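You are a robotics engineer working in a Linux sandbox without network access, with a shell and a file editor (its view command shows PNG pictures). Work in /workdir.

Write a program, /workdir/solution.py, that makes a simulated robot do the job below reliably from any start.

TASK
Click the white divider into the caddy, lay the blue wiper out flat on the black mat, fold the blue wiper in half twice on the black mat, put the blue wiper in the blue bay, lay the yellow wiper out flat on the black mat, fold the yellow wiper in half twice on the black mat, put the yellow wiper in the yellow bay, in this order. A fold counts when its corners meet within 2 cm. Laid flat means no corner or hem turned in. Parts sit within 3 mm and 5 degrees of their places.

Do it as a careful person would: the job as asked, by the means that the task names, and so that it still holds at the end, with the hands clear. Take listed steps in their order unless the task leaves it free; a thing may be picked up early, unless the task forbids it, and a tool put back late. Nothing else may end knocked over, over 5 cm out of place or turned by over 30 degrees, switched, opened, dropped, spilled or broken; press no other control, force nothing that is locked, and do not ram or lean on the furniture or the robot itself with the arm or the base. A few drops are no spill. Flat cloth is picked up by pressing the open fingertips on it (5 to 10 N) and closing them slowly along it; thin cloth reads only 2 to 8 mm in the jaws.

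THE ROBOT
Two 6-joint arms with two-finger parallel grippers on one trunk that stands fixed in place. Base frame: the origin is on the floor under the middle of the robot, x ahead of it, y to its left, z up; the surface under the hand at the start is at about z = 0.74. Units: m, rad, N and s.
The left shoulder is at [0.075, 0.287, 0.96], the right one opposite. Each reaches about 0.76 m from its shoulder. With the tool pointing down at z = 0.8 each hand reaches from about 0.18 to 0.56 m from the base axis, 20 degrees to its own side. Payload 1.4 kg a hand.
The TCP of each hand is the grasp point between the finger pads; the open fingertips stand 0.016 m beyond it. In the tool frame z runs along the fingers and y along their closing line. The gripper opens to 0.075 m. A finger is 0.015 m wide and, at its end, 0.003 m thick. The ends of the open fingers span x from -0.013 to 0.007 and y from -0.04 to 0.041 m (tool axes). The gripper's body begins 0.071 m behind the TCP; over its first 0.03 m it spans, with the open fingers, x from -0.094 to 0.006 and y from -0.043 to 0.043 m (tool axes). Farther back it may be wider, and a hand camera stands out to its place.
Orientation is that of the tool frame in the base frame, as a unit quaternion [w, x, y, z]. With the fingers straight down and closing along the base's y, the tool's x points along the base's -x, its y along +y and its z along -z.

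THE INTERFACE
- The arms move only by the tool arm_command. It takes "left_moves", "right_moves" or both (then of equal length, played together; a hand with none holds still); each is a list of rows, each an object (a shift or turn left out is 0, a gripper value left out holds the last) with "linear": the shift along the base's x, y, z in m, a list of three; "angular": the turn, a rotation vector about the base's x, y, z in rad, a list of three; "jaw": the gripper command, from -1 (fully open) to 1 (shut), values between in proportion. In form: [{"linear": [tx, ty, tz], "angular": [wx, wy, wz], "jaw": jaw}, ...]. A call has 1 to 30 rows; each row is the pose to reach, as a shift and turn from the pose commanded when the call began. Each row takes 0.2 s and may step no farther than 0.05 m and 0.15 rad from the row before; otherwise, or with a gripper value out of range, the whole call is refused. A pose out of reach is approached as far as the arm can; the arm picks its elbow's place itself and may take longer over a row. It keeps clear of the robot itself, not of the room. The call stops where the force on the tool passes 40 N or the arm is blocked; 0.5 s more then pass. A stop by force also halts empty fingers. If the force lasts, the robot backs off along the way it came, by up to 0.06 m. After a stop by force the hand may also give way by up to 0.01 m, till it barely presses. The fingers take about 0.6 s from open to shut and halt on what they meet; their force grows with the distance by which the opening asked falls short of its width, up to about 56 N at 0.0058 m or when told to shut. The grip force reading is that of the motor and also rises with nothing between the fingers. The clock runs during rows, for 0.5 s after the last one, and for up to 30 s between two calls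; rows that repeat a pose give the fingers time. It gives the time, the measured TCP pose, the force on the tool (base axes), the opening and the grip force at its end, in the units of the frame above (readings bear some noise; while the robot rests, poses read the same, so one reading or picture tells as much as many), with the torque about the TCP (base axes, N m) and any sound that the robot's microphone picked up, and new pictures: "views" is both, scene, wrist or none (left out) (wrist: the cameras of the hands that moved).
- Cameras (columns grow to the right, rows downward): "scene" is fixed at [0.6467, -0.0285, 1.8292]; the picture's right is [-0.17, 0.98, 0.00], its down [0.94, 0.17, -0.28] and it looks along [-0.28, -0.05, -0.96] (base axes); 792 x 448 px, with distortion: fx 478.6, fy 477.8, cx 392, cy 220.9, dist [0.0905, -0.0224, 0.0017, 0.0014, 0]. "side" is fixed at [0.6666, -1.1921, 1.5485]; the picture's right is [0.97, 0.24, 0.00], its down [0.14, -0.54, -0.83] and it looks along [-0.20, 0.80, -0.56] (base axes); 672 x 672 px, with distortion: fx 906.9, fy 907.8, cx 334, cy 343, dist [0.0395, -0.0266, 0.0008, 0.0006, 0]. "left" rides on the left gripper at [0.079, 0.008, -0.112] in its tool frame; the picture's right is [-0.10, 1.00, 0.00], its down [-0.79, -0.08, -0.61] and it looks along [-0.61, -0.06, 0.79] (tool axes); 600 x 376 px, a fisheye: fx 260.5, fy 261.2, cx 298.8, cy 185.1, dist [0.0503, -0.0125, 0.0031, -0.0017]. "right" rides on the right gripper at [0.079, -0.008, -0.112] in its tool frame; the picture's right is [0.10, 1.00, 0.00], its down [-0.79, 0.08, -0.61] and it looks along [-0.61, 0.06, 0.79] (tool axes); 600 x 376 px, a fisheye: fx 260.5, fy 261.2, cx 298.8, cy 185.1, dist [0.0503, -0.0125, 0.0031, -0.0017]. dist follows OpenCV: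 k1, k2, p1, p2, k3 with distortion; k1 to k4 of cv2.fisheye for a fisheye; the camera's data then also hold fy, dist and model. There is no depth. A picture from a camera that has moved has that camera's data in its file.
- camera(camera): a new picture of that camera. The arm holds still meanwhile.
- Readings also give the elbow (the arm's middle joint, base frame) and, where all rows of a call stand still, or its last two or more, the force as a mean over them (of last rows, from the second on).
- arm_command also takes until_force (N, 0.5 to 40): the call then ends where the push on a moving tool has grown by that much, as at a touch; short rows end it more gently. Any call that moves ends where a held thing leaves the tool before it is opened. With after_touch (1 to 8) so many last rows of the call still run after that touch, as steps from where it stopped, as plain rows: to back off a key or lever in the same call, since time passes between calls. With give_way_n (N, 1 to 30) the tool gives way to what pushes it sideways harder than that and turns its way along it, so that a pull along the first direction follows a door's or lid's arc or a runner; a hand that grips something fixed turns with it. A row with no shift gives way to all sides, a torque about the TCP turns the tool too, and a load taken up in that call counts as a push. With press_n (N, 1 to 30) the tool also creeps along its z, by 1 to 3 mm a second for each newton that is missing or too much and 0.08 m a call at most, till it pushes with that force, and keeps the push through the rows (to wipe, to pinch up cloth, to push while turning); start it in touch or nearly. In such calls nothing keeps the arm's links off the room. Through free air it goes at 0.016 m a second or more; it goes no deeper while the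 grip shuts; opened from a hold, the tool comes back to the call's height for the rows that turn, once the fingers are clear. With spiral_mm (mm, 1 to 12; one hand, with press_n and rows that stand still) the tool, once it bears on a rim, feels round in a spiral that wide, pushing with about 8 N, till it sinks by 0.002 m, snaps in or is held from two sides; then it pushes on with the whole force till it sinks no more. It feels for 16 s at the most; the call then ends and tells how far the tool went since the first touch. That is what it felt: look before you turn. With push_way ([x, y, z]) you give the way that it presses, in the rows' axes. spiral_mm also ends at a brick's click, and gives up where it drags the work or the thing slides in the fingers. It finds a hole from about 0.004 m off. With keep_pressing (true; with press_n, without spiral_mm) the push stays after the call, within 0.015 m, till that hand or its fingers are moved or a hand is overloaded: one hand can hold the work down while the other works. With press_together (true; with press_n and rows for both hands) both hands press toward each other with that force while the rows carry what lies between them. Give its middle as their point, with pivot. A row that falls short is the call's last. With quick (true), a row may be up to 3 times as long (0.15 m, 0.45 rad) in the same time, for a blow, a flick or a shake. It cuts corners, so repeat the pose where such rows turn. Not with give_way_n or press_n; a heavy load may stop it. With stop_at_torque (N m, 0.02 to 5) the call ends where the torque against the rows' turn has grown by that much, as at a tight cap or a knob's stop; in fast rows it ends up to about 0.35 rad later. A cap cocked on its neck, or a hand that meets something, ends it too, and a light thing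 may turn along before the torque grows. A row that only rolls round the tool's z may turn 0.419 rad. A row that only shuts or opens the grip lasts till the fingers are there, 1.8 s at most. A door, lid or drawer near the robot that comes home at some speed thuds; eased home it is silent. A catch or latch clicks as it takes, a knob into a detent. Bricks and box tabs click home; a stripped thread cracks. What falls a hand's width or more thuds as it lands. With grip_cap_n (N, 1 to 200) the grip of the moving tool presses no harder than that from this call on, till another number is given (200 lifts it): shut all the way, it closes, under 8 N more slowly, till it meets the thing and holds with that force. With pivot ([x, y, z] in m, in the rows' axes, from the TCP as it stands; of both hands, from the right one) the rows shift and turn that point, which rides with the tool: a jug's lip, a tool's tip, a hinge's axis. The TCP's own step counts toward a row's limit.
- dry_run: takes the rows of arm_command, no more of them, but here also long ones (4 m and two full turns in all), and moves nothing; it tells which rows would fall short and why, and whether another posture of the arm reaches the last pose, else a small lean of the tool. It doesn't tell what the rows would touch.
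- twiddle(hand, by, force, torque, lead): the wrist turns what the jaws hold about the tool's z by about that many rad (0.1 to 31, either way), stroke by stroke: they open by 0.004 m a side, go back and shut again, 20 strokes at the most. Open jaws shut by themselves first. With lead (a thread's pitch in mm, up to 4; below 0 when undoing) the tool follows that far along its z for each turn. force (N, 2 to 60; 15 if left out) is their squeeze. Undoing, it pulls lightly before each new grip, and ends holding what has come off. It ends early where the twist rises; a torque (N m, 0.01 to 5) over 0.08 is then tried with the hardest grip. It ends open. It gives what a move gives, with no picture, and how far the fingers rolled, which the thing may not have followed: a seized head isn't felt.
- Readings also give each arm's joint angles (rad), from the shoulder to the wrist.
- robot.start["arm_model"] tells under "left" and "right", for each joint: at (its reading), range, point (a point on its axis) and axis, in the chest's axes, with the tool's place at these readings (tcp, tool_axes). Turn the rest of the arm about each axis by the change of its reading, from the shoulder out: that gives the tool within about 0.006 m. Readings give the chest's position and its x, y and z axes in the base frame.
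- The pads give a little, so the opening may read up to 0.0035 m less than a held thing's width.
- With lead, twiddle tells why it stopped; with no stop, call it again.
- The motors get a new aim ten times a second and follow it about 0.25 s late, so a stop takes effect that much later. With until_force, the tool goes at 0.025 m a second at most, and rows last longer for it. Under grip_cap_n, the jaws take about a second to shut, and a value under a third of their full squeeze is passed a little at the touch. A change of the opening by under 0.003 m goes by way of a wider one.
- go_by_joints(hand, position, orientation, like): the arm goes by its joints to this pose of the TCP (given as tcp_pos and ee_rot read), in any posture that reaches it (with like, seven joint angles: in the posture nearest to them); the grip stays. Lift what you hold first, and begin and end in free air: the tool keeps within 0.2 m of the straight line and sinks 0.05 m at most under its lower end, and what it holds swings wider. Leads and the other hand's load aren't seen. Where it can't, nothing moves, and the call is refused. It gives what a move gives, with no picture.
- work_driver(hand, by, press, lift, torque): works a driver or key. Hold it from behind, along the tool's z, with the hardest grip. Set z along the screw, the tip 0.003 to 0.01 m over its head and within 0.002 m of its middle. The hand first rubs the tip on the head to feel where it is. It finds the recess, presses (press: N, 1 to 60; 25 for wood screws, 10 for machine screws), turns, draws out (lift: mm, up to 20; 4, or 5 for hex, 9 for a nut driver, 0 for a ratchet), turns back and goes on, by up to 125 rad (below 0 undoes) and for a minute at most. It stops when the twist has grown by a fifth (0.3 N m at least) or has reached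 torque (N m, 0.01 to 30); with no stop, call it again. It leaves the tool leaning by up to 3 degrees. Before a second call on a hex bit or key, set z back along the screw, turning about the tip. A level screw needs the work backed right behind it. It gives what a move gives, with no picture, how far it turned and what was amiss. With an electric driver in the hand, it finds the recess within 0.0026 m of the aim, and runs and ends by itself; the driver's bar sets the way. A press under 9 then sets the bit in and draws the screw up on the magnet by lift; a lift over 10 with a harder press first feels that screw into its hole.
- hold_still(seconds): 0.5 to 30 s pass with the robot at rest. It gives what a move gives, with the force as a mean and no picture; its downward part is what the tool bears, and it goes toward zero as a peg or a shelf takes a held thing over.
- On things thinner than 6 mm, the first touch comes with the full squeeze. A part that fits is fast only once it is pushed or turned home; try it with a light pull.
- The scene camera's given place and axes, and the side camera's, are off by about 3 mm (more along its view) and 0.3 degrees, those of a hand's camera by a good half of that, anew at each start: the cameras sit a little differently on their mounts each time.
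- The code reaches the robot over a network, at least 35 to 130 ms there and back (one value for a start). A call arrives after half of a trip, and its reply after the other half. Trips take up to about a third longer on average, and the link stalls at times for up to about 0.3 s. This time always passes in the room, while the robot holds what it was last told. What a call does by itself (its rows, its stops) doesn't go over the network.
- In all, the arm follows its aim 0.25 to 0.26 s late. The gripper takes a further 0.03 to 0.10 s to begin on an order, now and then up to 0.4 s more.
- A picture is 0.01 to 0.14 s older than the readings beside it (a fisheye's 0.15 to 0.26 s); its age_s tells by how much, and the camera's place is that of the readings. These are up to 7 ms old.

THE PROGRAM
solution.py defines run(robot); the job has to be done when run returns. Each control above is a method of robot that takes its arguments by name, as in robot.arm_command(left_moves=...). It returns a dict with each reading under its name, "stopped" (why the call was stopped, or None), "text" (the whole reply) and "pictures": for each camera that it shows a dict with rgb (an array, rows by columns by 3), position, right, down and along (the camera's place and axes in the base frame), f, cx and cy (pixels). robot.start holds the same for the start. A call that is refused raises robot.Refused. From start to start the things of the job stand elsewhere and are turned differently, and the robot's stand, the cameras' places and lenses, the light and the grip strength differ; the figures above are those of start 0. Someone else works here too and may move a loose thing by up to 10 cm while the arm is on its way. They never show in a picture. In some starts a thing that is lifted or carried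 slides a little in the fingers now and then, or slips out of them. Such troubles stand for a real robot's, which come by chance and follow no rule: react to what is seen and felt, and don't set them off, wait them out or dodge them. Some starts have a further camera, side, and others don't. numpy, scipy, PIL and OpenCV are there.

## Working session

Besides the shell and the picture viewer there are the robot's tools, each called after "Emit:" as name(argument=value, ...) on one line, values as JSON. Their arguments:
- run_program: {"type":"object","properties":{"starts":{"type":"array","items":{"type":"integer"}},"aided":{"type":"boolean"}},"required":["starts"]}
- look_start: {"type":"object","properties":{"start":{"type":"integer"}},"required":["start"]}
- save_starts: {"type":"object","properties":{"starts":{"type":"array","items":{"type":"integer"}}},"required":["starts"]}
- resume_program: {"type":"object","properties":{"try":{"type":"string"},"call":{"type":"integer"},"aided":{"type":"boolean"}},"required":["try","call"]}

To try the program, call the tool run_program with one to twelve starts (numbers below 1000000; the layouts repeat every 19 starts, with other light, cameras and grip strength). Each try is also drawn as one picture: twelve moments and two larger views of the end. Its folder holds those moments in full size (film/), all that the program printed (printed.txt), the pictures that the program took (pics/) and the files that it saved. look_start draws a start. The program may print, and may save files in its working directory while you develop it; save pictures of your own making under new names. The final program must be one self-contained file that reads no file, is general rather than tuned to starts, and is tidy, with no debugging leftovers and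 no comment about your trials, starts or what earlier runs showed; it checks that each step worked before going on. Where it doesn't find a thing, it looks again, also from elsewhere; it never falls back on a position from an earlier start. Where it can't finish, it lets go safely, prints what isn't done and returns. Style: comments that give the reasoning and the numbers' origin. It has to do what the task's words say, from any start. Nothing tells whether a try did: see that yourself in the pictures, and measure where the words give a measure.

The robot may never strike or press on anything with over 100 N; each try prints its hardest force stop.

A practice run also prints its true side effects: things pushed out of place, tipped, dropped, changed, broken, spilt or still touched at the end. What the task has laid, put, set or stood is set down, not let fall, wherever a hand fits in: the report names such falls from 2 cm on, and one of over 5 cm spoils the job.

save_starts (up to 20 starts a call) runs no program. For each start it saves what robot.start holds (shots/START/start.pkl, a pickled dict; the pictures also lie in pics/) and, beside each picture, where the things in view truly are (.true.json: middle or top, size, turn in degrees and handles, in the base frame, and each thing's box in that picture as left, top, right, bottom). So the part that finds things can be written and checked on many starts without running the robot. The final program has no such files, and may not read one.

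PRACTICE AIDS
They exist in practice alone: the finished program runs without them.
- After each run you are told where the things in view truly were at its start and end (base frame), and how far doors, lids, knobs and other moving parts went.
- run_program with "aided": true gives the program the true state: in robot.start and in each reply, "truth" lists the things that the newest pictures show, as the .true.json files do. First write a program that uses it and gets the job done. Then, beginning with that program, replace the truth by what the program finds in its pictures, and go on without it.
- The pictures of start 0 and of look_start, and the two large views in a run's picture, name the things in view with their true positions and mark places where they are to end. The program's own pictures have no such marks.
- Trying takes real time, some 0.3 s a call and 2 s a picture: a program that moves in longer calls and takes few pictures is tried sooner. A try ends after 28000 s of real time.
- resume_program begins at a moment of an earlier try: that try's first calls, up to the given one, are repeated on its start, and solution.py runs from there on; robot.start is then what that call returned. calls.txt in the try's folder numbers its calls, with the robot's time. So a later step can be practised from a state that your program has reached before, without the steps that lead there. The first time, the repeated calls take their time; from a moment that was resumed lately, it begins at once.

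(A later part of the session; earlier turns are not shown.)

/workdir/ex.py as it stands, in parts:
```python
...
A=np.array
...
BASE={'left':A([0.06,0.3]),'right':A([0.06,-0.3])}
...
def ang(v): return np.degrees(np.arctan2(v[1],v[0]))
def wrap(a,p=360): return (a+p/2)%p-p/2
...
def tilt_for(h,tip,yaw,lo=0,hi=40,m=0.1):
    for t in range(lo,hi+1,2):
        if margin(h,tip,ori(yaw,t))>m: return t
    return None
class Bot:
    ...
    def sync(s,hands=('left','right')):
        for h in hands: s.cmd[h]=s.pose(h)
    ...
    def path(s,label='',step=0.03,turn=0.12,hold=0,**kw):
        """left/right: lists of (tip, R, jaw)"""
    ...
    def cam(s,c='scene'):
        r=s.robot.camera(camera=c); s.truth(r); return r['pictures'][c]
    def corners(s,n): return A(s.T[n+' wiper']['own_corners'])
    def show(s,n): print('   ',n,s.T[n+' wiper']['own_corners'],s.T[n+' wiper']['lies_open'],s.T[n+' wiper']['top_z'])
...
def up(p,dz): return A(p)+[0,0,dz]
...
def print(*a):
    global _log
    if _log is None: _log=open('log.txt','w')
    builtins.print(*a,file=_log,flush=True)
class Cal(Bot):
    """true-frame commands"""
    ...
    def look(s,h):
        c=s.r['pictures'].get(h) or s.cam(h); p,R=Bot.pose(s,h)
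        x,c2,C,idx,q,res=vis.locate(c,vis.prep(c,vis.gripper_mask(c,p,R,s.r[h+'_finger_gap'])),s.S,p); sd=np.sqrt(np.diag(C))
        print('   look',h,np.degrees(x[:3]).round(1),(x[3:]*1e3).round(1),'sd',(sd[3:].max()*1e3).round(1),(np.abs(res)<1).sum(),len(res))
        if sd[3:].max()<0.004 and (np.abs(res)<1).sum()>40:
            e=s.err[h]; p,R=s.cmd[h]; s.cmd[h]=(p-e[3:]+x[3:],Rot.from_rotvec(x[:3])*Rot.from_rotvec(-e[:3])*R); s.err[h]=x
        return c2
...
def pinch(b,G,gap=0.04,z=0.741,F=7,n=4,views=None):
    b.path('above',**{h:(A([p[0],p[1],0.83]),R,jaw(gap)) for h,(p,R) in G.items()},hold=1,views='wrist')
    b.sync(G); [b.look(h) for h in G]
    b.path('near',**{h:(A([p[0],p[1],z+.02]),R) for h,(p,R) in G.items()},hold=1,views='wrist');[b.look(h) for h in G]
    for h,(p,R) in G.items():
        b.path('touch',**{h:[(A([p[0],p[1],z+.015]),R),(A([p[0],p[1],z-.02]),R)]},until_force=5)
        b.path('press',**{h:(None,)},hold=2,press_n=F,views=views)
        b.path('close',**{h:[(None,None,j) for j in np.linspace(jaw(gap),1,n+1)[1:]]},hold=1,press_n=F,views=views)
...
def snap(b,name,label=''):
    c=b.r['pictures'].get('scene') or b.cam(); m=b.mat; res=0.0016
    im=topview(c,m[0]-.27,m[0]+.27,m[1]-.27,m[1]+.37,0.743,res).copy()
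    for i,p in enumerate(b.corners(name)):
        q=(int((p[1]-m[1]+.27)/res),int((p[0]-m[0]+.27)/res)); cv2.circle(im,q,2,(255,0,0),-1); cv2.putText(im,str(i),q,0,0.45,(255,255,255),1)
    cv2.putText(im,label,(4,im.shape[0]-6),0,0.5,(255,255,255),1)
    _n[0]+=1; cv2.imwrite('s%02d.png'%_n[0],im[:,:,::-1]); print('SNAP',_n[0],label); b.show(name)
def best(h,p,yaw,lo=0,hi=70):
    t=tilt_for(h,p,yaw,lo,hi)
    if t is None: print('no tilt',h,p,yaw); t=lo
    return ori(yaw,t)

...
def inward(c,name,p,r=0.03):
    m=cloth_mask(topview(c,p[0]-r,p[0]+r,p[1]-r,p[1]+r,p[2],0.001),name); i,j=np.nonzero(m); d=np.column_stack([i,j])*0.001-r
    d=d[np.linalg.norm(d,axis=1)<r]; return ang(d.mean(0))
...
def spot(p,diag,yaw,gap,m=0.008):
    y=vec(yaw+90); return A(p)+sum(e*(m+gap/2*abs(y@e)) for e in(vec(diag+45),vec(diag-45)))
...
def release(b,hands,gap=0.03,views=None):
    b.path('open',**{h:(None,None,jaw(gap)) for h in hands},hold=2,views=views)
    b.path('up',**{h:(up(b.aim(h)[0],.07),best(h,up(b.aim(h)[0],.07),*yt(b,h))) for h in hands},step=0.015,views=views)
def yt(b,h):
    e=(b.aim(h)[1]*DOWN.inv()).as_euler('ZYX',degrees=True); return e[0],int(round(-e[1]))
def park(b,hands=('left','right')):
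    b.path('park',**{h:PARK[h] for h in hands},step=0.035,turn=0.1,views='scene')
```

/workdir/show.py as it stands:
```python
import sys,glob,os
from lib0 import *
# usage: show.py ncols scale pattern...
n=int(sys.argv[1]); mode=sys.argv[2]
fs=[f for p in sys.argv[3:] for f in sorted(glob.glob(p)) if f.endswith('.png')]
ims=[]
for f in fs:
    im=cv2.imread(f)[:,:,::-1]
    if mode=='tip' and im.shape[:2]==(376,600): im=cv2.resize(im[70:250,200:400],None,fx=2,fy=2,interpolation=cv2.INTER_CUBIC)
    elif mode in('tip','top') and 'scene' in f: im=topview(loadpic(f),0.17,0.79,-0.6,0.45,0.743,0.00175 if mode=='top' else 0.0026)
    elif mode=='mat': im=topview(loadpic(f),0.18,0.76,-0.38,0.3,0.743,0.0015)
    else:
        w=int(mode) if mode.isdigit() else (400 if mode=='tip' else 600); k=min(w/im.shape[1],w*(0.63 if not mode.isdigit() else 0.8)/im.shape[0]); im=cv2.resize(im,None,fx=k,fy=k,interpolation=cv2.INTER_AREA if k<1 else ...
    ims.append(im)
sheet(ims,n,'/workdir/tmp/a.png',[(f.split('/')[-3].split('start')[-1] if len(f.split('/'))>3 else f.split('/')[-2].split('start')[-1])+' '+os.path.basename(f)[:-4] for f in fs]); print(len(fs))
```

Emit:
run_program(starts=[2,5,8], aided=true)

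```text
start 2: the program ran to its end; ended at 63 s after 29 calls; force stops 0; side effects: none; picture: runs/007_start2/film.png
truly, at the start (base frame, m): white divider middle [0.424, -0.333, 0.771], turned 2.0 degrees; blue wiper middle [0.321, 0.248, 0.762], its own corners [[0.276, 0.338, 0.741], [0.282, 0.236, 0.741], [0.331, 0.142, 0.741], [0.39, 0.315, 0.743]], 30% lying open; black mat top [0.47, -0.09, 0.743], turned -90.0 degrees; blue bay top [0.356, -0.46, 0.744], turned -90.0 degrees; yellow wiper middle [0.576, 0.195, 0.758], its own corners [[0.566, 0.26, 0.741], [0.625, 0.181, 0.741], [0.621, 0.081, 0.744], [0.458, 0.233, 0.741]], 33% lying open; yellow bay top [0.544, -0.46, 0.744], turned -90.0 degrees; wiper caddy middle [0.45, -0.46, 0.758], turned -90.0 degrees
truly, at the end (base frame, m): white divider middle [0.424, -0.333, 0.771], turned 2.0 degrees; blue wiper middle [0.321, 0.247, 0.761], its own corners [[0.276, 0.338, 0.741], [0.282, 0.236, 0.741], [0.328, 0.142, 0.741], [0.39, 0.315, 0.743]], 31% lying open; black mat top [0.47, -0.09, 0.743], turned -90.0 degrees; blue bay top [0.356, -0.46, 0.744], turned -90.0 degrees; yellow wiper middle [0.576, 0.195, 0.758], its own corners [[0.566, 0.26, 0.741], [0.625, 0.181, 0.741], [0.621, 0.081, 0.744], [0.458, 0.233, 0.741]], 33% lying open; yellow bay top [0.544, -0.46, 0.744], turned -90.0 degrees; wiper caddy middle [0.45, -0.46, 0.758], turned -90.0 degrees; folded blue t-shirt middle [0.452, 0.801, 0.769], turned -89.0 degrees; folded blue t-shirt middle [0.46, 0.792, 0.749], turned -91.0 degrees

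start 5: the program ran to its end; ended at 62 s after 28 calls; force stops 0; side effects: none; picture: runs/007_start5/film.png
truly, at the start (base frame, m): white divider middle [0.347, -0.28, 0.771], turned 1.0 degrees; blue wiper middle [0.259, 0.297, 0.759], its own corners [[0.196, 0.389, 0.741], [0.236, 0.291, 0.741], [0.297, 0.195, 0.741], [0.31, 0.388, 0.743]], 31% lying open; black mat top [0.42, -0.04, 0.743], turned -90.0 degrees; blue bay top [0.306, -0.41, 0.744], turned -90.0 degrees; yellow wiper middle [0.544, 0.201, 0.758], its own corners [[0.528, 0.255, 0.746], [0.593, 0.209, 0.741], [0.62, 0.108, 0.745], [0.427, 0.216, 0.741]], 33% lying open; yellow bay top [0.494, -0.41, 0.744], turned -90.0 degrees; wiper caddy middle [0.4, -0.41, 0.758], turned -90.0 degrees
truly, at the end (base frame, m): white divider middle [0.347, -0.28, 0.771], turned 1.0 degrees; blue wiper middle [0.257, 0.293, 0.757], its own corners [[0.196, 0.389, 0.741], [0.236, 0.291, 0.741], [0.295, 0.183, 0.741], [0.313, 0.386, 0.743]], 33% lying open; black mat top [0.42, -0.04, 0.743], turned -90.0 degrees; blue bay top [0.306, -0.41, 0.744], turned -90.0 degrees; yellow wiper middle [0.544, 0.201, 0.758], its own corners [[0.528, 0.255, 0.746], [0.593, 0.209, 0.741], [0.62, 0.108, 0.745], [0.427, 0.216, 0.741]], 33% lying open; yellow bay top [0.494, -0.41, 0.744], turned -90.0 degrees; wiper caddy middle [0.4, -0.41, 0.758], turned -90.0 degrees

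start 8: the program ran to its end; ended at 64 s after 28 calls; force stops 0; side effects: none; picture: runs/007_start8/film.png
truly, at the start (base frame, m): white divider middle [0.345, -0.264, 0.771], turned 7.0 degrees; blue wiper middle [0.308, 0.305, 0.761], its own corners [[0.249, 0.395, 0.741], [0.286, 0.303, 0.741], [0.305, 0.217, 0.741], [0.375, 0.382, 0.743]], 28% lying open; black mat top [0.47, -0.04, 0.743], turned -90.0 degrees; blue bay top [0.356, -0.41, 0.744], turned -90.0 degrees; yellow wiper middle [0.604, 0.276, 0.757], its own corners [[0.594, 0.358, 0.741], [0.662, 0.286, 0.741], [0.656, 0.169, 0.743], [0.496, 0.314, 0.741]], 33% lying open; yellow bay top [0.544, -0.41, 0.744], turned -90.0 degrees; wiper caddy middle [0.45, -0.41, 0.758], turned -90.0 degrees
truly, at the end (base frame, m): white divider middle [0.345, -0.264, 0.771], turned 7.0 degrees; blue wiper middle [0.347, 0.032, 0.751], its own corners [[0.249, 0.144, 0.742], [0.332, 0.123, 0.745], [0.361, -0.125, 0.744], [0.44, 0.107, 0.751]], 40% lying open; black mat top [0.47, -0.04, 0.743], turned -90.0 degrees; blue bay top [0.356, -0.41, 0.744], turned -90.0 degrees; yellow wiper middle [0.604, 0.276, 0.757], its own corners [[0.594, 0.358, 0.741], [0.662, 0.286, 0.741], [0.656, 0.169, 0.743], [0.496, 0.314, 0.741]], 33% lying open; yellow bay top [0.544, -0.41, 0.744], turned -90.0 degrees; wiper caddy middle [0.45, -0.41, 0.758], turned -90.0 degrees
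```

```bash
cd /workdir; grep -v 'force on the tool changed' runs/007_start2/log.txt | cut -c1-190 | tail -32; python3 show.py 3 400 'runs/007*/s*.png'
```

```text
      >> stopped in row 5 (right hand): the arm was blocked (arm near the other arm); the commanded pose is now the measured one
touch    t 36.4 (+0.8, real 0.4) | r [0.3261 0.1555 0.8231] F[1.9, 1.9, 0.0] gap 0.0305 g0
      >> right hand out of reach, approached as far as the arm can: row 1 (row 1: the arm would meet the other arm; short by 0.022 m and 0.017 rad)
      >> stops so far: 1
press    t 37.6 (+1.2, real 1.1) | r [0.3299 0.154  0.8141] F[-0.9, -1.7, -0.7] gap 0.0305 g0
      >> stops so far: 1
close    t 39.5 (+1.9, real 1.4) | r [0.3324 0.1542 0.8074] F[-1.4, -2.2, -0.4] gap 0.0000 g42
      >> stops so far: 1
lift     t 40.3 (+0.8, real 0.4) | l [0.3731 0.2986 0.814 ] F[0.0, 0.9, 0.5] gap 0.0000 g37 | r [0.3391 0.1599 0.796 ] F[-2.8, -6.3, 0.8] gap 0.0000 g42
      >> left hand out of reach, approached as far as the arm can: row 1 (row 1: the arm would meet the other arm; short by 0.022 m and 0.052 rad)
      >> right hand out of reach, approached as far as the arm can: row 1 (row 1: the arm would meet the other arm; short by 0.007 m and 0.017 rad)
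      >> stops so far: 1
hang     t 46.9 (+6.6, real 2.1) | l [0.4999 0.0255 1.0599] F[2.2, -1.5, 1.3] gap 0.0000 g37 | r [ 0.4979 -0.1738  1.0591] F[0.9, 1.3, 0.5] gap 0.0000 g42
      >> stops so far: 1
hang     t 47.7 (+0.8, real 1.7) | l [0.4999 0.0255 1.0599] F[1.8, -1.7, 0.5] gap 0.0000 g37 | r [ 0.4979 -0.1738  1.0591] F[1.3, 0.5, 1.6] gap 0.0000 g42
      >> stops so far: 1
    blue [[0.276, 0.338, 0.741], [0.282, 0.236, 0.741], [0.328, 0.142, 0.741], [0.39, 0.315, 0.743]] 0.31 0.805
   look left [-0.8  0.1 -3.1] [-4.2 -1.2 -1.3] sd 1.5 156 156
   look right [-1.5 -3.3  2.4] [-3.8  4.2  6.7] sd 5.4 48 49
far      t 50.9 (+3.2, real 1.1) | l [0.6386 0.0261 1.0311] F[2.0, -1.4, 1.3] gap 0.0000 g37 | r [ 0.6369 -0.1759  1.0247] F[2.9, 1.6, 0.7] gap 0.0000 g42
      >> stops so far: 1
lay      t 56.6 (+5.7, real 3.2) | l [0.3016 0.0262 0.7494] F[2.0, -1.9, -1.4] gap 0.0000 g37 | r [ 0.301  -0.1757  0.7512] F[2.2, 0.5, -0.5] gap 0.0000 g42
      >> stops so far: 1
    blue [[0.276, 0.338, 0.741], [0.282, 0.236, 0.741], [0.328, 0.142, 0.741], [0.39, 0.315, 0.743]] 0.31 0.805
open     t 58.1 (+1.5, real 1.4) | l [0.3014 0.0265 0.7496] F[1.4, -1.1, -0.5] gap 0.0301 g0 | r [ 0.3003 -0.1753  0.7516] F[0.5, 0.2, -0.9] gap 0.0300 g0
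      >> stops so far: 1
up       t 59.8 (+1.7, real 1.7) | l [0.3002 0.0263 0.8198] F[1.8, -1.8, -0.9] gap 0.0301 g0 | r [ 0.3014 -0.1751  0.82  ] F[-0.7, -0.2, -1.1] gap 0.0300 g0
      >> stops so far: 1
park     t 63.4 (+3.6, real 1.7) | l [0.1986 0.4999 0.9309] F[-0.8, -1.7, -2.0] gap 0.0301 g0 | r [ 0.2011 -0.5207  0.9287] F[-1.2, 2.0, -0.1] gap 0.0300 g0
      >> stops so far: 1
SNAP 3 laid
    blue [[0.276, 0.338, 0.741], [0.282, 0.236, 0.741], [0.328, 0.142, 0.741], [0.39, 0.315, 0.743]] 0.31 0.805
9
```

View /workdir/tmp/a.png

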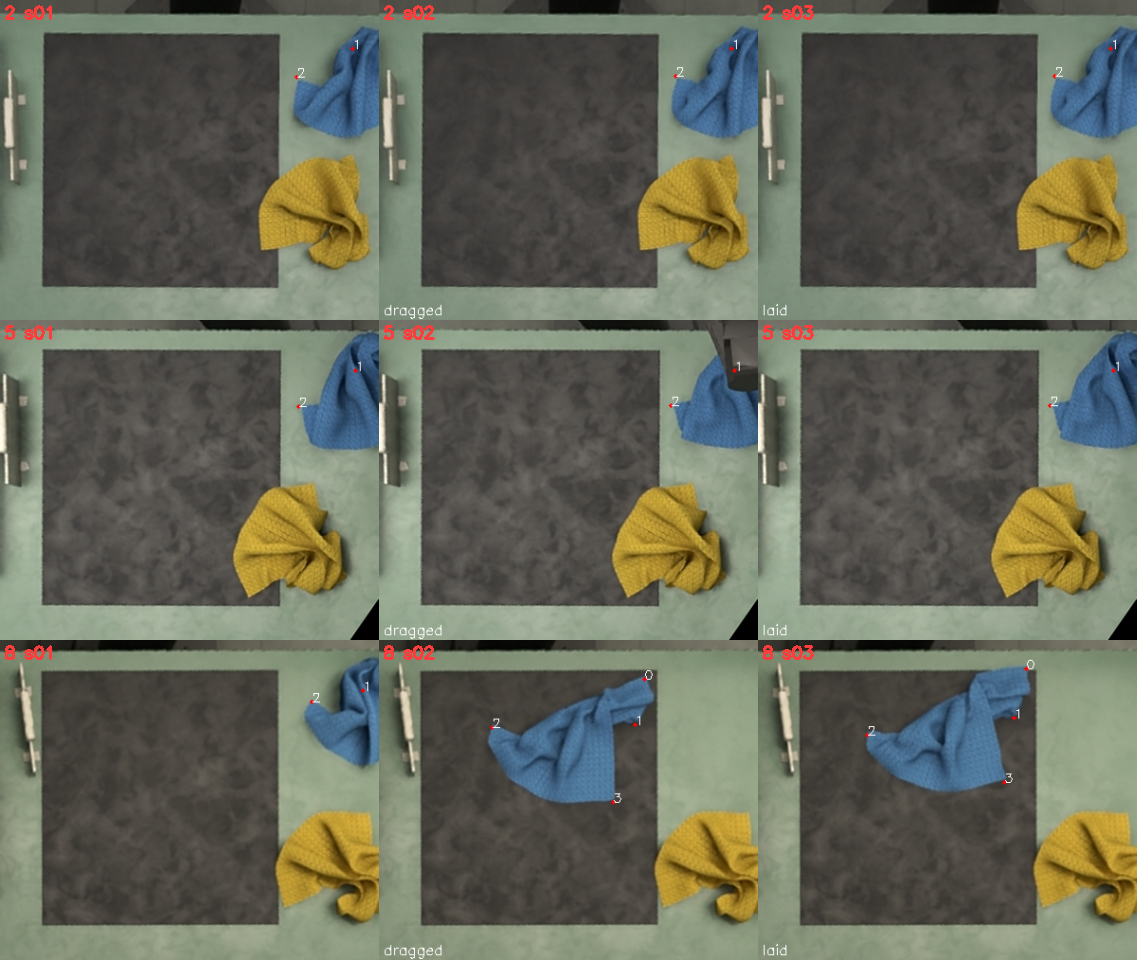

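```bash
cd /workdir; grep -h -e ^close -e ^press -e '^left ' -e '^right ' runs/007_start[58]/log.txt | cut -c1-120; python3 show.py 6 tip 'runs/007_start5/pics/00[5-7]_left.png'  'runs/007_start2/pics/00[5-7]_left.png' 'runs/007_start8/pics/00[5-7]_left.png' 'runs/007_start8/pics/01[5-9]_left.png' 'runs/007_start8/pics/02[0-2]_right.png' 'runs/007_start5/pics/01[5-9]_left.png'; python3 -c "
import cv2;i=cv2.imread('tmp/a.png');cv2.imwrite('tmp/a.png',cv2.resize(i,None,fx=.7,fy=.7,interpolation=cv2.INTER_AREA))"
```

```text
press    t 10.8 (+1.3, real 2.1) | l [0.3075 0.2202 0.7499] F[-1.6, -0.7, 10.6] gap 0.0302 g0
close    t 13.2 (+2.4, real 3.5) | l [0.3081 0.2213 0.7492] F[-0.4, 0.0, 8.5] gap 0.0000 g38
left -100.60658001862008 -55.60658001862008
right 67.9131879741556 22.91318797415562
press    t 28.6 (+0.9, real 0.8) | l [0.2335 0.3023 0.8868] F[-0.2, -0.9, 0.2] gap 0.0299 g0
close    t 31.0 (+2.4, real 1.6) | l [0.2336 0.3017 0.8836] F[-0.6, 0.3, 1.1] gap 0.0002 g42
press    t 37.4 (+0.9, real 1.1) | r [ 0.2306 -0.3244  0.8927] F[1.0, -1.4, 0.1] gap 0.0303 g0
close    t 39.2 (+1.8, real 1.2) | r [ 0.2303 -0.3243  0.8905] F[-0.4, 0.5, -0.5] gap 0.0000 g43
press    t 10.4 (+1.2, real 3.3) | l [0.3222 0.2369 0.7476] F[-2.1, 0.0, 8.9] gap 0.0298 g0
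close    t 13.0 (+2.6, real 6.0) | l [0.3223 0.2378 0.7475] F[-1.1, -0.4, 8.8] gap 0.0016 g58
left -138.28670774950027 -93.28670774950027
right 32.97574422080019 -12.02425577919982
press    t 34.9 (+1.1, real 1.8) | l [0.4504 0.0787 0.7481] F[-1.1, 0.1, 8.5] gap 0.0306 g0
close    t 36.7 (+1.8, real 2.8) | l [0.4501 0.0798 0.748 ] F[-0.1, -0.4, 9.7] gap 0.0000 g45
press    t 39.6 (+1.1, real 2.2) | r [ 0.3589 -0.1014  0.7429] F[-0.8, -1.8, 10.7] gap 0.0300 g0
close    t 41.6 (+2.0, real 3.0) | r [ 0.357  -0.1017  0.7431] F[-2.0, -0.9, 8.2] gap 0.0000 g41
13
```

View /workdir/tmp/a.png

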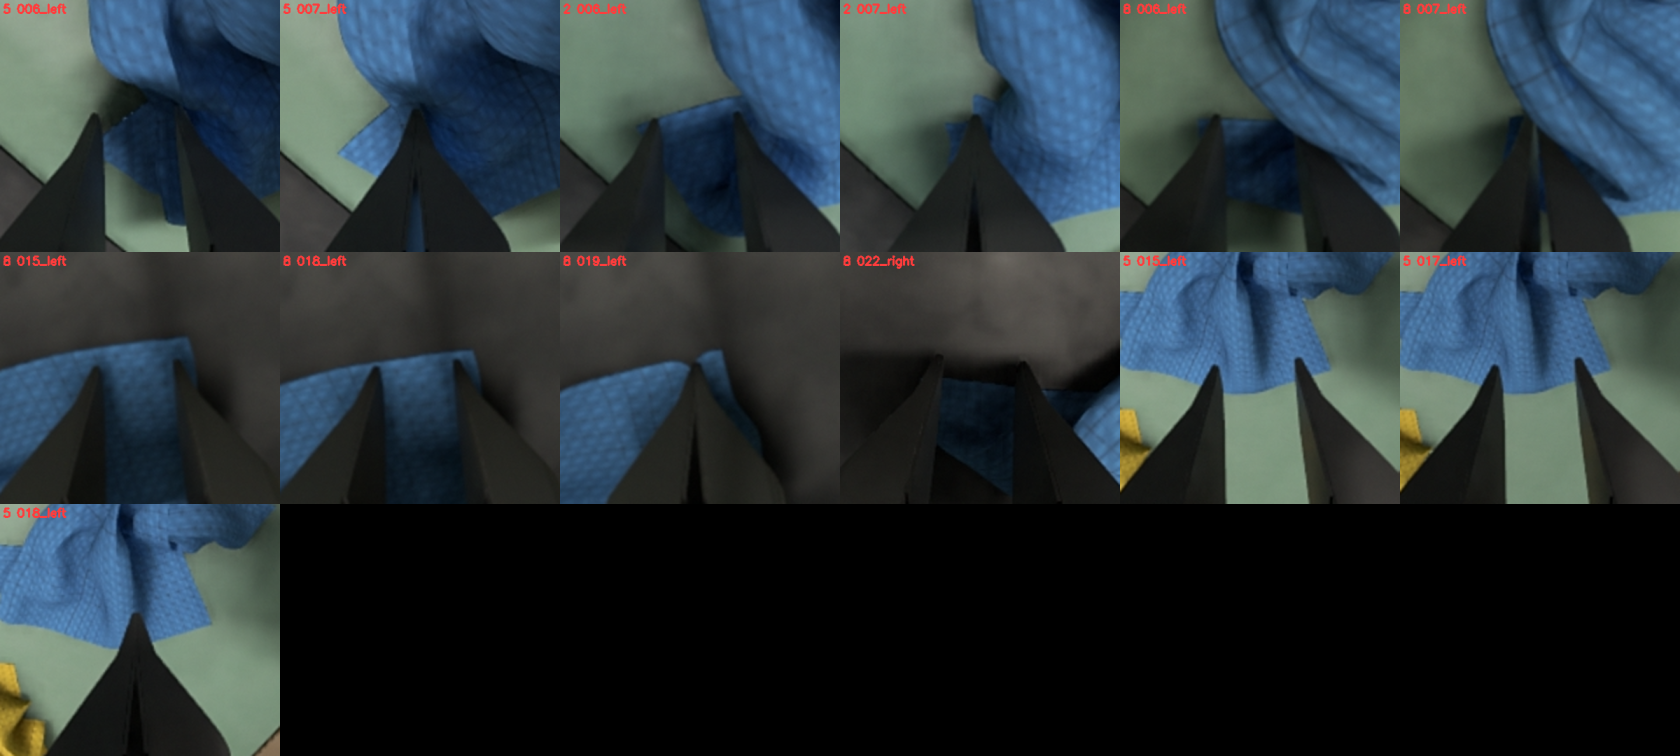

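```bash
cd /workdir; cat >> ex.py <<'EOF'
def plan_yaw(h,pts,cands,hi=36):
    """pts: (position, turn); returns cheapest yaw"""
    out=[]
    for y in cands:
        c=0
        for p,turn in pts:
            t=tilt_for(h,p,y+turn,0,hi if p[2]<0.85 else 70)
            c+=1000 if t is None else t+0.1*abs(wrap(y+turn-ang(A(p[:2])-BASE[h])))
        out.append((c,y))
    print('plan_yaw',h,sorted(out)[:3]); return min(out)[1]
def line(h,p,q,y0,y1,n=6,lo0=0,lo1=0):
    return [(A(p)+(A(q)-p)*k/n,best(h,A(p)+(A(q)-p)*k/n,y0+(y1-y0)*k/n,int(lo0+(lo1-lo0)*k/n))) for k in range(1,n+1)]
EOF
cat > solution.py <<'EOF'
import sys; sys.path.insert(0,'/workdir')
from ex import *
@guard
def run(robot):
    b=Cal(robot); park(b); name='blue'; m=b.mat; gap=0.045
    C=b.corners(name); dg=inward(b.r['pictures']['scene'],name,C[2]); snap(b,name)
    e=A([0.46,m[1]-0.03,0.765]); turn=wrap(115-dg)
    yaw=plan_yaw('left',[(C[2],0),(e,turn)],[wrap(dg+a) for a in range(0,360,15)]); p=spot(C[2],dg,yaw,gap,0.01)
    pinch(b,{'left':(p,best('left',p,yaw))},gap=gap,views='wrist')
    b.path('drag',left=[(up(p,.025),)]+line('left',up(p,.025),e,yaw,yaw+turn),step=0.02); b.path(left=(up(e,-.015),)); release(b,['left'],gap); park(b); snap(b,name,'dragged')
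    C=b.corners(name); G={}; Y={}
    W=0.19;L=0.26; x1=m[0]+0.08; yc=m[1]*0.6-0.02; sg={'left':1,'right':-1}
    for h,i,fin in(('left',3,-135),('right',2,135)):
        dg=inward(b.r['pictures']['scene'],name,C[i]); yaw=wrap(dg-fin); print(h,dg,yaw); p=spot(C[i],dg,yaw,gap,0.01); G[h]=(p,best(h,p,yaw)); Y[h]=yaw
    pinch(b,G,gap=gap,z=0.743,views='wrist')
    def both(x,z,lo=0,w=W): return {h:(A([x,yc+s*w/2,z]),best(h,[x,yc+s*w/2,z],0,lo)) for h,s in(('left',1),('right',-1))}
    def seq(*ws): return {h:[w[h] for w in ws] for h in BASE}
    b.path('lift',**{h:(up(G[h][0],.05),best(h,up(G[h][0],.05),yt(b,h)[0])) for h in G})
    b.path('hang',**seq(both(0.42,0.9),both(0.4,1.06,30)),step=0.02,hold=4,views='both'); b.show(name); b.cam('side'); b.sync(); b.look('left');b.look('right')
    b.path('near',**seq(both(x1-L-0.05,1.03,25)),step=0.02,hold=4)
    b.path('lay',**seq(both(x1-L,0.743+L-.03,15),both(x1-L/2,0.743+L/2-.03,10),both(x1-0.03,0.755),both(x1,0.75)),step=0.02,views='both'); b.show(name); b.cam('side')
    release(b,BASE,gap,views='wrist'); park(b); snap(b,name,'laid')
EOF
```

```text
(no output)
```

Emit:
run_program(starts=[2,5,8], aided=true)

```text
start 2: the program ran to its end; ended at 71 s after 28 calls; force stops 0; side effects: none; picture: runs/008_start2/film.png
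truly, at the start (base frame, m): white divider middle [0.424, -0.333, 0.771], turned 2.0 degrees; blue wiper middle [0.321, 0.248, 0.762], its own corners [[0.276, 0.338, 0.741], [0.282, 0.236, 0.741], [0.331, 0.142, 0.741], [0.39, 0.315, 0.743]], 30% lying open; black mat top [0.47, -0.09, 0.743], turned -90.0 degrees; blue bay top [0.356, -0.46, 0.744], turned -90.0 degrees; yellow wiper middle [0.576, 0.195, 0.758], its own corners [[0.566, 0.26, 0.741], [0.625, 0.181, 0.741], [0.621, 0.081, 0.744], [0.458, 0.233, 0.741]], 33% lying open; yellow bay top [0.544, -0.46, 0.744], turned -90.0 degrees; wiper caddy middle [0.45, -0.46, 0.758], turned -90.0 degrees
truly, at the end (base frame, m): white divider middle [0.424, -0.333, 0.771], turned 2.0 degrees; blue wiper middle [0.396, 0.027, 0.753], its own corners [[0.298, 0.132, 0.741], [0.345, 0.096, 0.744], [0.453, -0.152, 0.744], [0.488, 0.113, 0.747]], 43% lying open; black mat top [0.47, -0.09, 0.743], turned -90.0 degrees; blue bay top [0.356, -0.46, 0.744], turned -90.0 degrees; yellow wiper middle [0.576, 0.195, 0.758], its own corners [[0.566, 0.26, 0.741], [0.625, 0.181, 0.741], [0.621, 0.081, 0.744], [0.458, 0.233, 0.741]], 33% lying open; yellow bay top [0.544, -0.46, 0.744], turned -90.0 degrees; wiper caddy middle [0.45, -0.46, 0.758], turned -90.0 degrees; folded blue t-shirt middle [0.452, 0.801, 0.769], turned -89.0 degrees; folded blue t-shirt middle [0.46, 0.792, 0.749], turned -91.0 degrees

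start 5: the program ran to its end; ended at 75 s after 28 calls; force stops 0; side effects: none; picture: runs/008_start5/film.png
truly, at the start (base frame, m): white divider middle [0.347, -0.28, 0.771], turned 1.0 degrees; blue wiper middle [0.259, 0.297, 0.759], its own corners [[0.196, 0.389, 0.741], [0.236, 0.291, 0.741], [0.297, 0.195, 0.741], [0.31, 0.388, 0.743]], 31% lying open; black mat top [0.42, -0.04, 0.743], turned -90.0 degrees; blue bay top [0.306, -0.41, 0.744], turned -90.0 degrees; yellow wiper middle [0.544, 0.201, 0.758], its own corners [[0.528, 0.255, 0.746], [0.593, 0.209, 0.741], [0.62, 0.108, 0.745], [0.427, 0.216, 0.741]], 33% lying open; yellow bay top [0.494, -0.41, 0.744], turned -90.0 degrees; wiper caddy middle [0.4, -0.41, 0.758], turned -90.0 degrees
truly, at the end (base frame, m): white divider middle [0.347, -0.28, 0.771], turned 1.0 degrees; blue wiper middle [0.353, 0.032, 0.753], its own corners [[0.254, 0.095, 0.744], [0.254, 0.023, 0.744], [0.359, 0.101, 0.744], [0.52, 0.069, 0.744]], 42% lying open; black mat top [0.42, -0.04, 0.743], turned -90.0 degrees; blue bay top [0.306, -0.41, 0.744], turned -90.0 degrees; yellow wiper middle [0.544, 0.201, 0.758], its own corners [[0.528, 0.255, 0.746], [0.593, 0.209, 0.741], [0.62, 0.109, 0.745], [0.427, 0.215, 0.741]], 32% lying open; yellow bay top [0.494, -0.41, 0.744], turned -90.0 degrees; wiper caddy middle [0.4, -0.41, 0.758], turned -90.0 degrees; folded blue t-shirt middle [0.402, 0.851, 0.769], turned -89.0 degrees

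start 8: the program ran to its end; ended at 74 s after 28 calls; force stops 0; side effects: none; picture: runs/008_start8/film.png
truly, at the start (base frame, m): white divider middle [0.345, -0.264, 0.771], turned 7.0 degrees; blue wiper middle [0.308, 0.305, 0.761], its own corners [[0.249, 0.395, 0.741], [0.286, 0.303, 0.741], [0.305, 0.217, 0.741], [0.375, 0.382, 0.743]], 28% lying open; black mat top [0.47, -0.04, 0.743], turned -90.0 degrees; blue bay top [0.356, -0.41, 0.744], turned -90.0 degrees; yellow wiper middle [0.604, 0.276, 0.757], its own corners [[0.594, 0.358, 0.741], [0.662, 0.286, 0.741], [0.656, 0.169, 0.743], [0.496, 0.314, 0.741]], 33% lying open; yellow bay top [0.544, -0.41, 0.744], turned -90.0 degrees; wiper caddy middle [0.45, -0.41, 0.758], turned -90.0 degrees
truly, at the end (base frame, m): white divider middle [0.345, -0.264, 0.771], turned 7.0 degrees; blue wiper middle [0.396, 0.044, 0.753], its own corners [[0.371, 0.07, 0.744], [0.303, 0.041, 0.744], [0.409, 0.093, 0.744], [0.565, 0.078, 0.744]], 53% lying open; black mat top [0.47, -0.04, 0.743], turned -90.0 degrees; blue bay top [0.356, -0.41, 0.744], turned -90.0 degrees; yellow wiper middle [0.604, 0.276, 0.757], its own corners [[0.594, 0.358, 0.741], [0.662, 0.286, 0.741], [0.656, 0.169, 0.743], [0.496, 0.314, 0.741]], 33% lying open; yellow bay top [0.544, -0.41, 0.744], turned -90.0 degrees; wiper caddy middle [0.45, -0.41, 0.758], turned -90.0 degrees
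```

```bash
cd /workdir; grep -h -v -e 'force on the tool changed' -e 'stops so far' runs/008*/log.txt | grep -e ^close -e '>>' -e plan -e '^lay' -e Err| cut -c1-190 ; python3 show.py 3 400 'runs/008*/s*.png'
```

```text
plan_yaw left [(np.float64(32.605753427210644), np.float64(-132.69800519847416)), (np.float64(33.88518963266992), np.float64(-117.69800519847416)), (np.float64(33.88518963266992), np.float64
close    t 20.7 (+6.8, real 9.4) | l [0.3664 0.1586 0.7406] F[-1.5, -1.7, 9.6] gap 0.0031 g18
close    t 43.9 (+1.8, real 2.0) | l [0.4885 0.0808 0.7435] F[-5.1, 2.2, 3.2] gap 0.0000 g42
close    t 48.6 (+2.4, real 3.4) | r [ 0.4625 -0.1147  0.7457] F[0.9, -0.7, 7.0] gap 0.0003 g42
lay      t 63.1 (+5.3, real 3.2) | l [0.5485 0.0216 0.7509] F[-6.2, 3.1, 0.4] gap 0.0000 g41 | r [ 0.5329 -0.1724  0.7472] F[2.0, 1.2, -2.0] gap 0.0003 g42
      >> right hand out of reach, approached as far as the arm can: row 23 (row 23: the arm can't take that pose from this posture; short by 0.009 m and 0.017 rad)
plan_yaw left [(np.float64(23.227755808444332), np.float64(-88.40389410754494)), (np.float64(23.227755808444332), np.float64(-73.40389410754494)), (np.float64(23.227755808444332), np.float64
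close    t 19.5 (+7.1, real 11.1) | l [0.3295 0.2207 0.7417] F[0.4, -1.4, 8.5] gap 0.0037 g12
close    t 49.3 (+7.3, real 10.8) | l [0.4662 0.0771 0.743 ] F[-0.4, 1.0, 9.2] gap 0.0032 g15
close    t 53.4 (+1.9, real 3.3) | r [ 0.4788 -0.0715  0.7528] F[3.2, 1.9, 1.1] gap 0.0000 g43
      >> right hand out of reach, approached as far as the arm can: row 10 (row 10: the arm would meet the other arm; short by 0.014 m and 0.0 rad)
lay      t 67.5 (+5.3, real 8.6) | l [0.4995 0.0506 0.7509] F[-6.9, 3.8, 1.2] gap 0.0030 g15 | r [ 0.5011 -0.1379  0.7508] F[-4.3, -0.3, 0.0] gap 0.0000 g42
plan_yaw left [(np.float64(28.008371386786777), np.float64(-131.03001002662904)), (np.float64(28.008371386786777), np.float64(-116.03001002662904)), (np.float64(28.008371386786777), np.float
close    t 19.5 (+6.4, real 9.0) | l [0.3403 0.2224 0.7457] F[-1.7, -0.3, 8.5] gap 0.0028 g13
      >> left hand out of reach, approached as far as the arm can: row 19 (row 19: the arm would meet the other arm; short by 0.005 m and 0.0 rad)
close    t 48.6 (+6.8, real 8.6) | l [0.4849 0.1063 0.7483] F[-1.6, 0.2, 8.5] gap 0.0026 g15
close    t 53.0 (+2.4, real 3.3) | r [ 0.4674 -0.0484  0.7452] F[-3.5, -2.1, 0.1] gap 0.0002 g46
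lay      t 67.3 (+5.2, real 7.7) | l [0.5478 0.0521 0.7499] F[3.7, -1.7, 0.1] gap 0.0027 g15 | r [ 0.5503 -0.1389  0.7515] F[-6.8, -2.3, 0.2] gap 0.0002 g45
9
```

View /workdir/tmp/a.png

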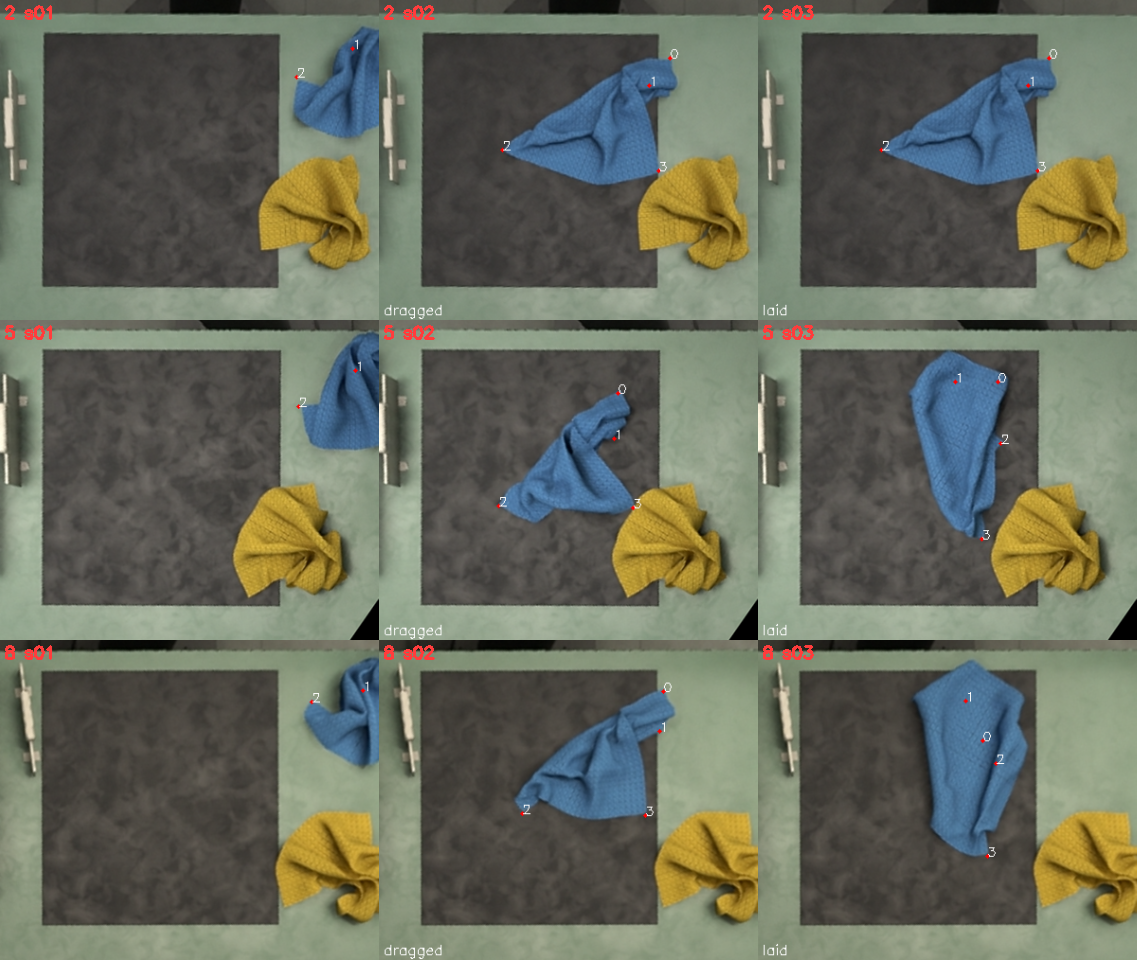

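```bash
cd /workdir; for s in 2 5 8; do grep -h -v -e 'stops so far' runs/008_start$s/log.txt | sed -n '/SNAP 2/,/^lift/p' | tail -n +8| cut -c1-175; done;  python3 show.py 6 tip 'runs/008*/pics/01[89]_left.png' 'runs/008*/pics/02[0-3]_right.png';python3 -c "
import cv2;i=cv2.imread('tmp/a.png');cv2.imwrite('tmp/a.png',cv2.resize(i,None,fx=.6,fy=.6,interpolation=cv2.INTER_AREA))"
```

```text
near     t 39.7 (+1.5, real 1.6) | l [0.4883 0.0799 0.763 ] F[-2.5, 1.6, -0.5] gap 0.0452 g0 | r [ 0.4649 -0.12    0.7624] F[-2.5, -0.5, 0.5] gap 0.0450 g0
   look left [-3.2 -0.4 -1.5] [-1.3  2.5 -1.1] sd 2.9 72 72
   look right [ 1.5 -3.3  3.3] [-10.1   6.1   1.7] sd 0.9 105 117
touch    t 40.9 (+1.2, real 0.5) | l [0.4894 0.0804 0.7602] F[-2.1, 0.1, -0.1] gap 0.0452 g0
      >> stopped in row 2 (left hand): the force on the tool changed by as much as was asked; the commanded pose now lies on the row's line, as far along as the tool got
press    t 42.1 (+1.2, real 1.0) | l [0.4885 0.08   0.7526] F[-0.2, 0.6, 0.7] gap 0.0452 g0
close    t 43.9 (+1.8, real 2.0) | l [0.4885 0.0808 0.7435] F[-5.1, 2.2, 3.2] gap 0.0000 g42
touch    t 45.0 (+1.1, real 1.2) | r [ 0.4653 -0.1144  0.7642] F[-0.9, -0.1, 0.9] gap 0.0450 g0
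      >> stopped in row 1 (right hand): the force on the tool changed by as much as was asked; the commanded pose now lies on the row's line, as far along as the tool got
press    t 46.2 (+1.2, real 2.2) | r [ 0.4645 -0.1148  0.7554] F[0.5, -0.6, 1.4] gap 0.0450 g0
close    t 48.6 (+2.4, real 3.4) | r [ 0.4625 -0.1147  0.7457] F[0.9, -0.7, 7.0] gap 0.0003 g42
lift     t 49.7 (+1.1, real 1.0) | l [0.488  0.0791 0.7959] F[5.2, -2.3, -0.1] gap 0.0000 g42 | r [ 0.4664 -0.119   0.7892] F[5.2, 2.0, -1.5] gap 0.0003 g42
near     t 38.9 (+1.5, real 1.9) | l [0.4658 0.084  0.7627] F[-0.6, -0.1, 1.0] gap 0.0448 g0 | r [ 0.4674 -0.075   0.7611] F[4.9, 1.3, -0.6] gap 0.0450 g0
   look left [0.8 1.6 5.1] [ 4.7  7.2 -2.3] sd 1.4 65 66
   look right [-2.2  6.  -2.4] [  3.1 -15.9  -3.4] sd 0.9 122 125
touch    t 40.8 (+1.9, real 2.3) | l [0.4647 0.0841 0.7451] F[0.0, 1.1, 0.7] gap 0.0448 g0
      >> stopped in row 3 (left hand): the force on the tool changed by as much as was asked; the commanded pose now lies on the row's line, as far along as the tool got
press    t 42.0 (+1.2, real 2.3) | l [0.4645 0.0834 0.7435] F[2.0, 1.3, 8.7] gap 0.0448 g0
close    t 49.3 (+7.3, real 10.8) | l [0.4662 0.0771 0.743 ] F[-0.4, 1.0, 9.2] gap 0.0032 g15
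touch    t 50.3 (+1.0, real 1.5) | r [ 0.4773 -0.0716  0.7686] F[-2.0, -1.3, -0.4] gap 0.0450 g0
      >> stopped in row 1 (right hand): the force on the tool changed by as much as was asked; the commanded pose now lies on the row's line, as far along as the tool got
press    t 51.5 (+1.2, real 2.2) | r [ 0.4778 -0.0718  0.7602] F[-0.5, -0.5, 0.5] gap 0.0450 g0
close    t 53.4 (+1.9, real 3.3) | r [ 0.4788 -0.0715  0.7528] F[3.2, 1.9, 1.1] gap 0.0000 g43
lift     t 54.7 (+1.3, real 2.1) | l [0.4665 0.086  0.7926] F[-0.7, -0.2, -1.0] gap 0.0030 g15 | r [ 0.4691 -0.0717  0.7908] F[1.3, 0.3, -0.7] gap 0.0000 g42
   look right [-2.   1.   2.4] [-2.6 -3.7 -6.1] sd 0.6 112 113
near     t 38.8 (+1.4, real 1.6) | l [0.4872 0.1044 0.7641] F[4.3, -2.7, 0.7] gap 0.0447 g0 | r [ 0.4625 -0.0525  0.763 ] F[3.0, 2.7, -1.2] gap 0.0450 g0
   look left [-0.5  1.5 -0.2] [-0.8  7.2  3.1] sd 11.0 45 52
   look right [-1.5 -0.1  2.6] [ 2.5 -0.3 -2. ] sd 1.9 66 68
touch    t 40.5 (+1.7, real 1.4) | l [0.4865 0.1057 0.7506] F[-1.6, 0.4, 0.6] gap 0.0447 g0
      >> stopped in row 3 (left hand): the force on the tool changed by as much as was asked; the commanded pose now lies on the row's line, as far along as the tool got
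press    t 41.8 (+1.3, real 2.1) | l [0.4865 0.1059 0.7487] F[1.7, -0.8, 7.9] gap 0.0447 g0
close    t 48.6 (+6.8, real 8.6) | l [0.4849 0.1063 0.7483] F[-1.6, 0.2, 8.5] gap 0.0026 g15
touch    t 49.5 (+0.9, real 1.2) | r [ 0.4681 -0.0489  0.7672] F[-2.1, -1.3, 0.0] gap 0.0450 g0
      >> stopped in row 1 (right hand): the force on the tool changed by as much as was asked; the commanded pose now lies on the row's line, as far along as the tool got
press    t 50.6 (+1.1, real 2.0) | r [ 0.4678 -0.0488  0.7588] F[0.5, 0.3, 1.5] gap 0.0450 g0
close    t 53.0 (+2.4, real 3.3) | r [ 0.4674 -0.0484  0.7452] F[-3.5, -2.1, 0.1] gap 0.0002 g46
lift     t 54.0 (+1.0, real 1.2) | l [0.4888 0.1068 0.7927] F[6.2, -2.3, -0.9] gap 0.0027 g15 | r [ 0.4663 -0.0477  0.7925] F[4.9, 3.1, -0.5] gap 0.0002 g46
6
```

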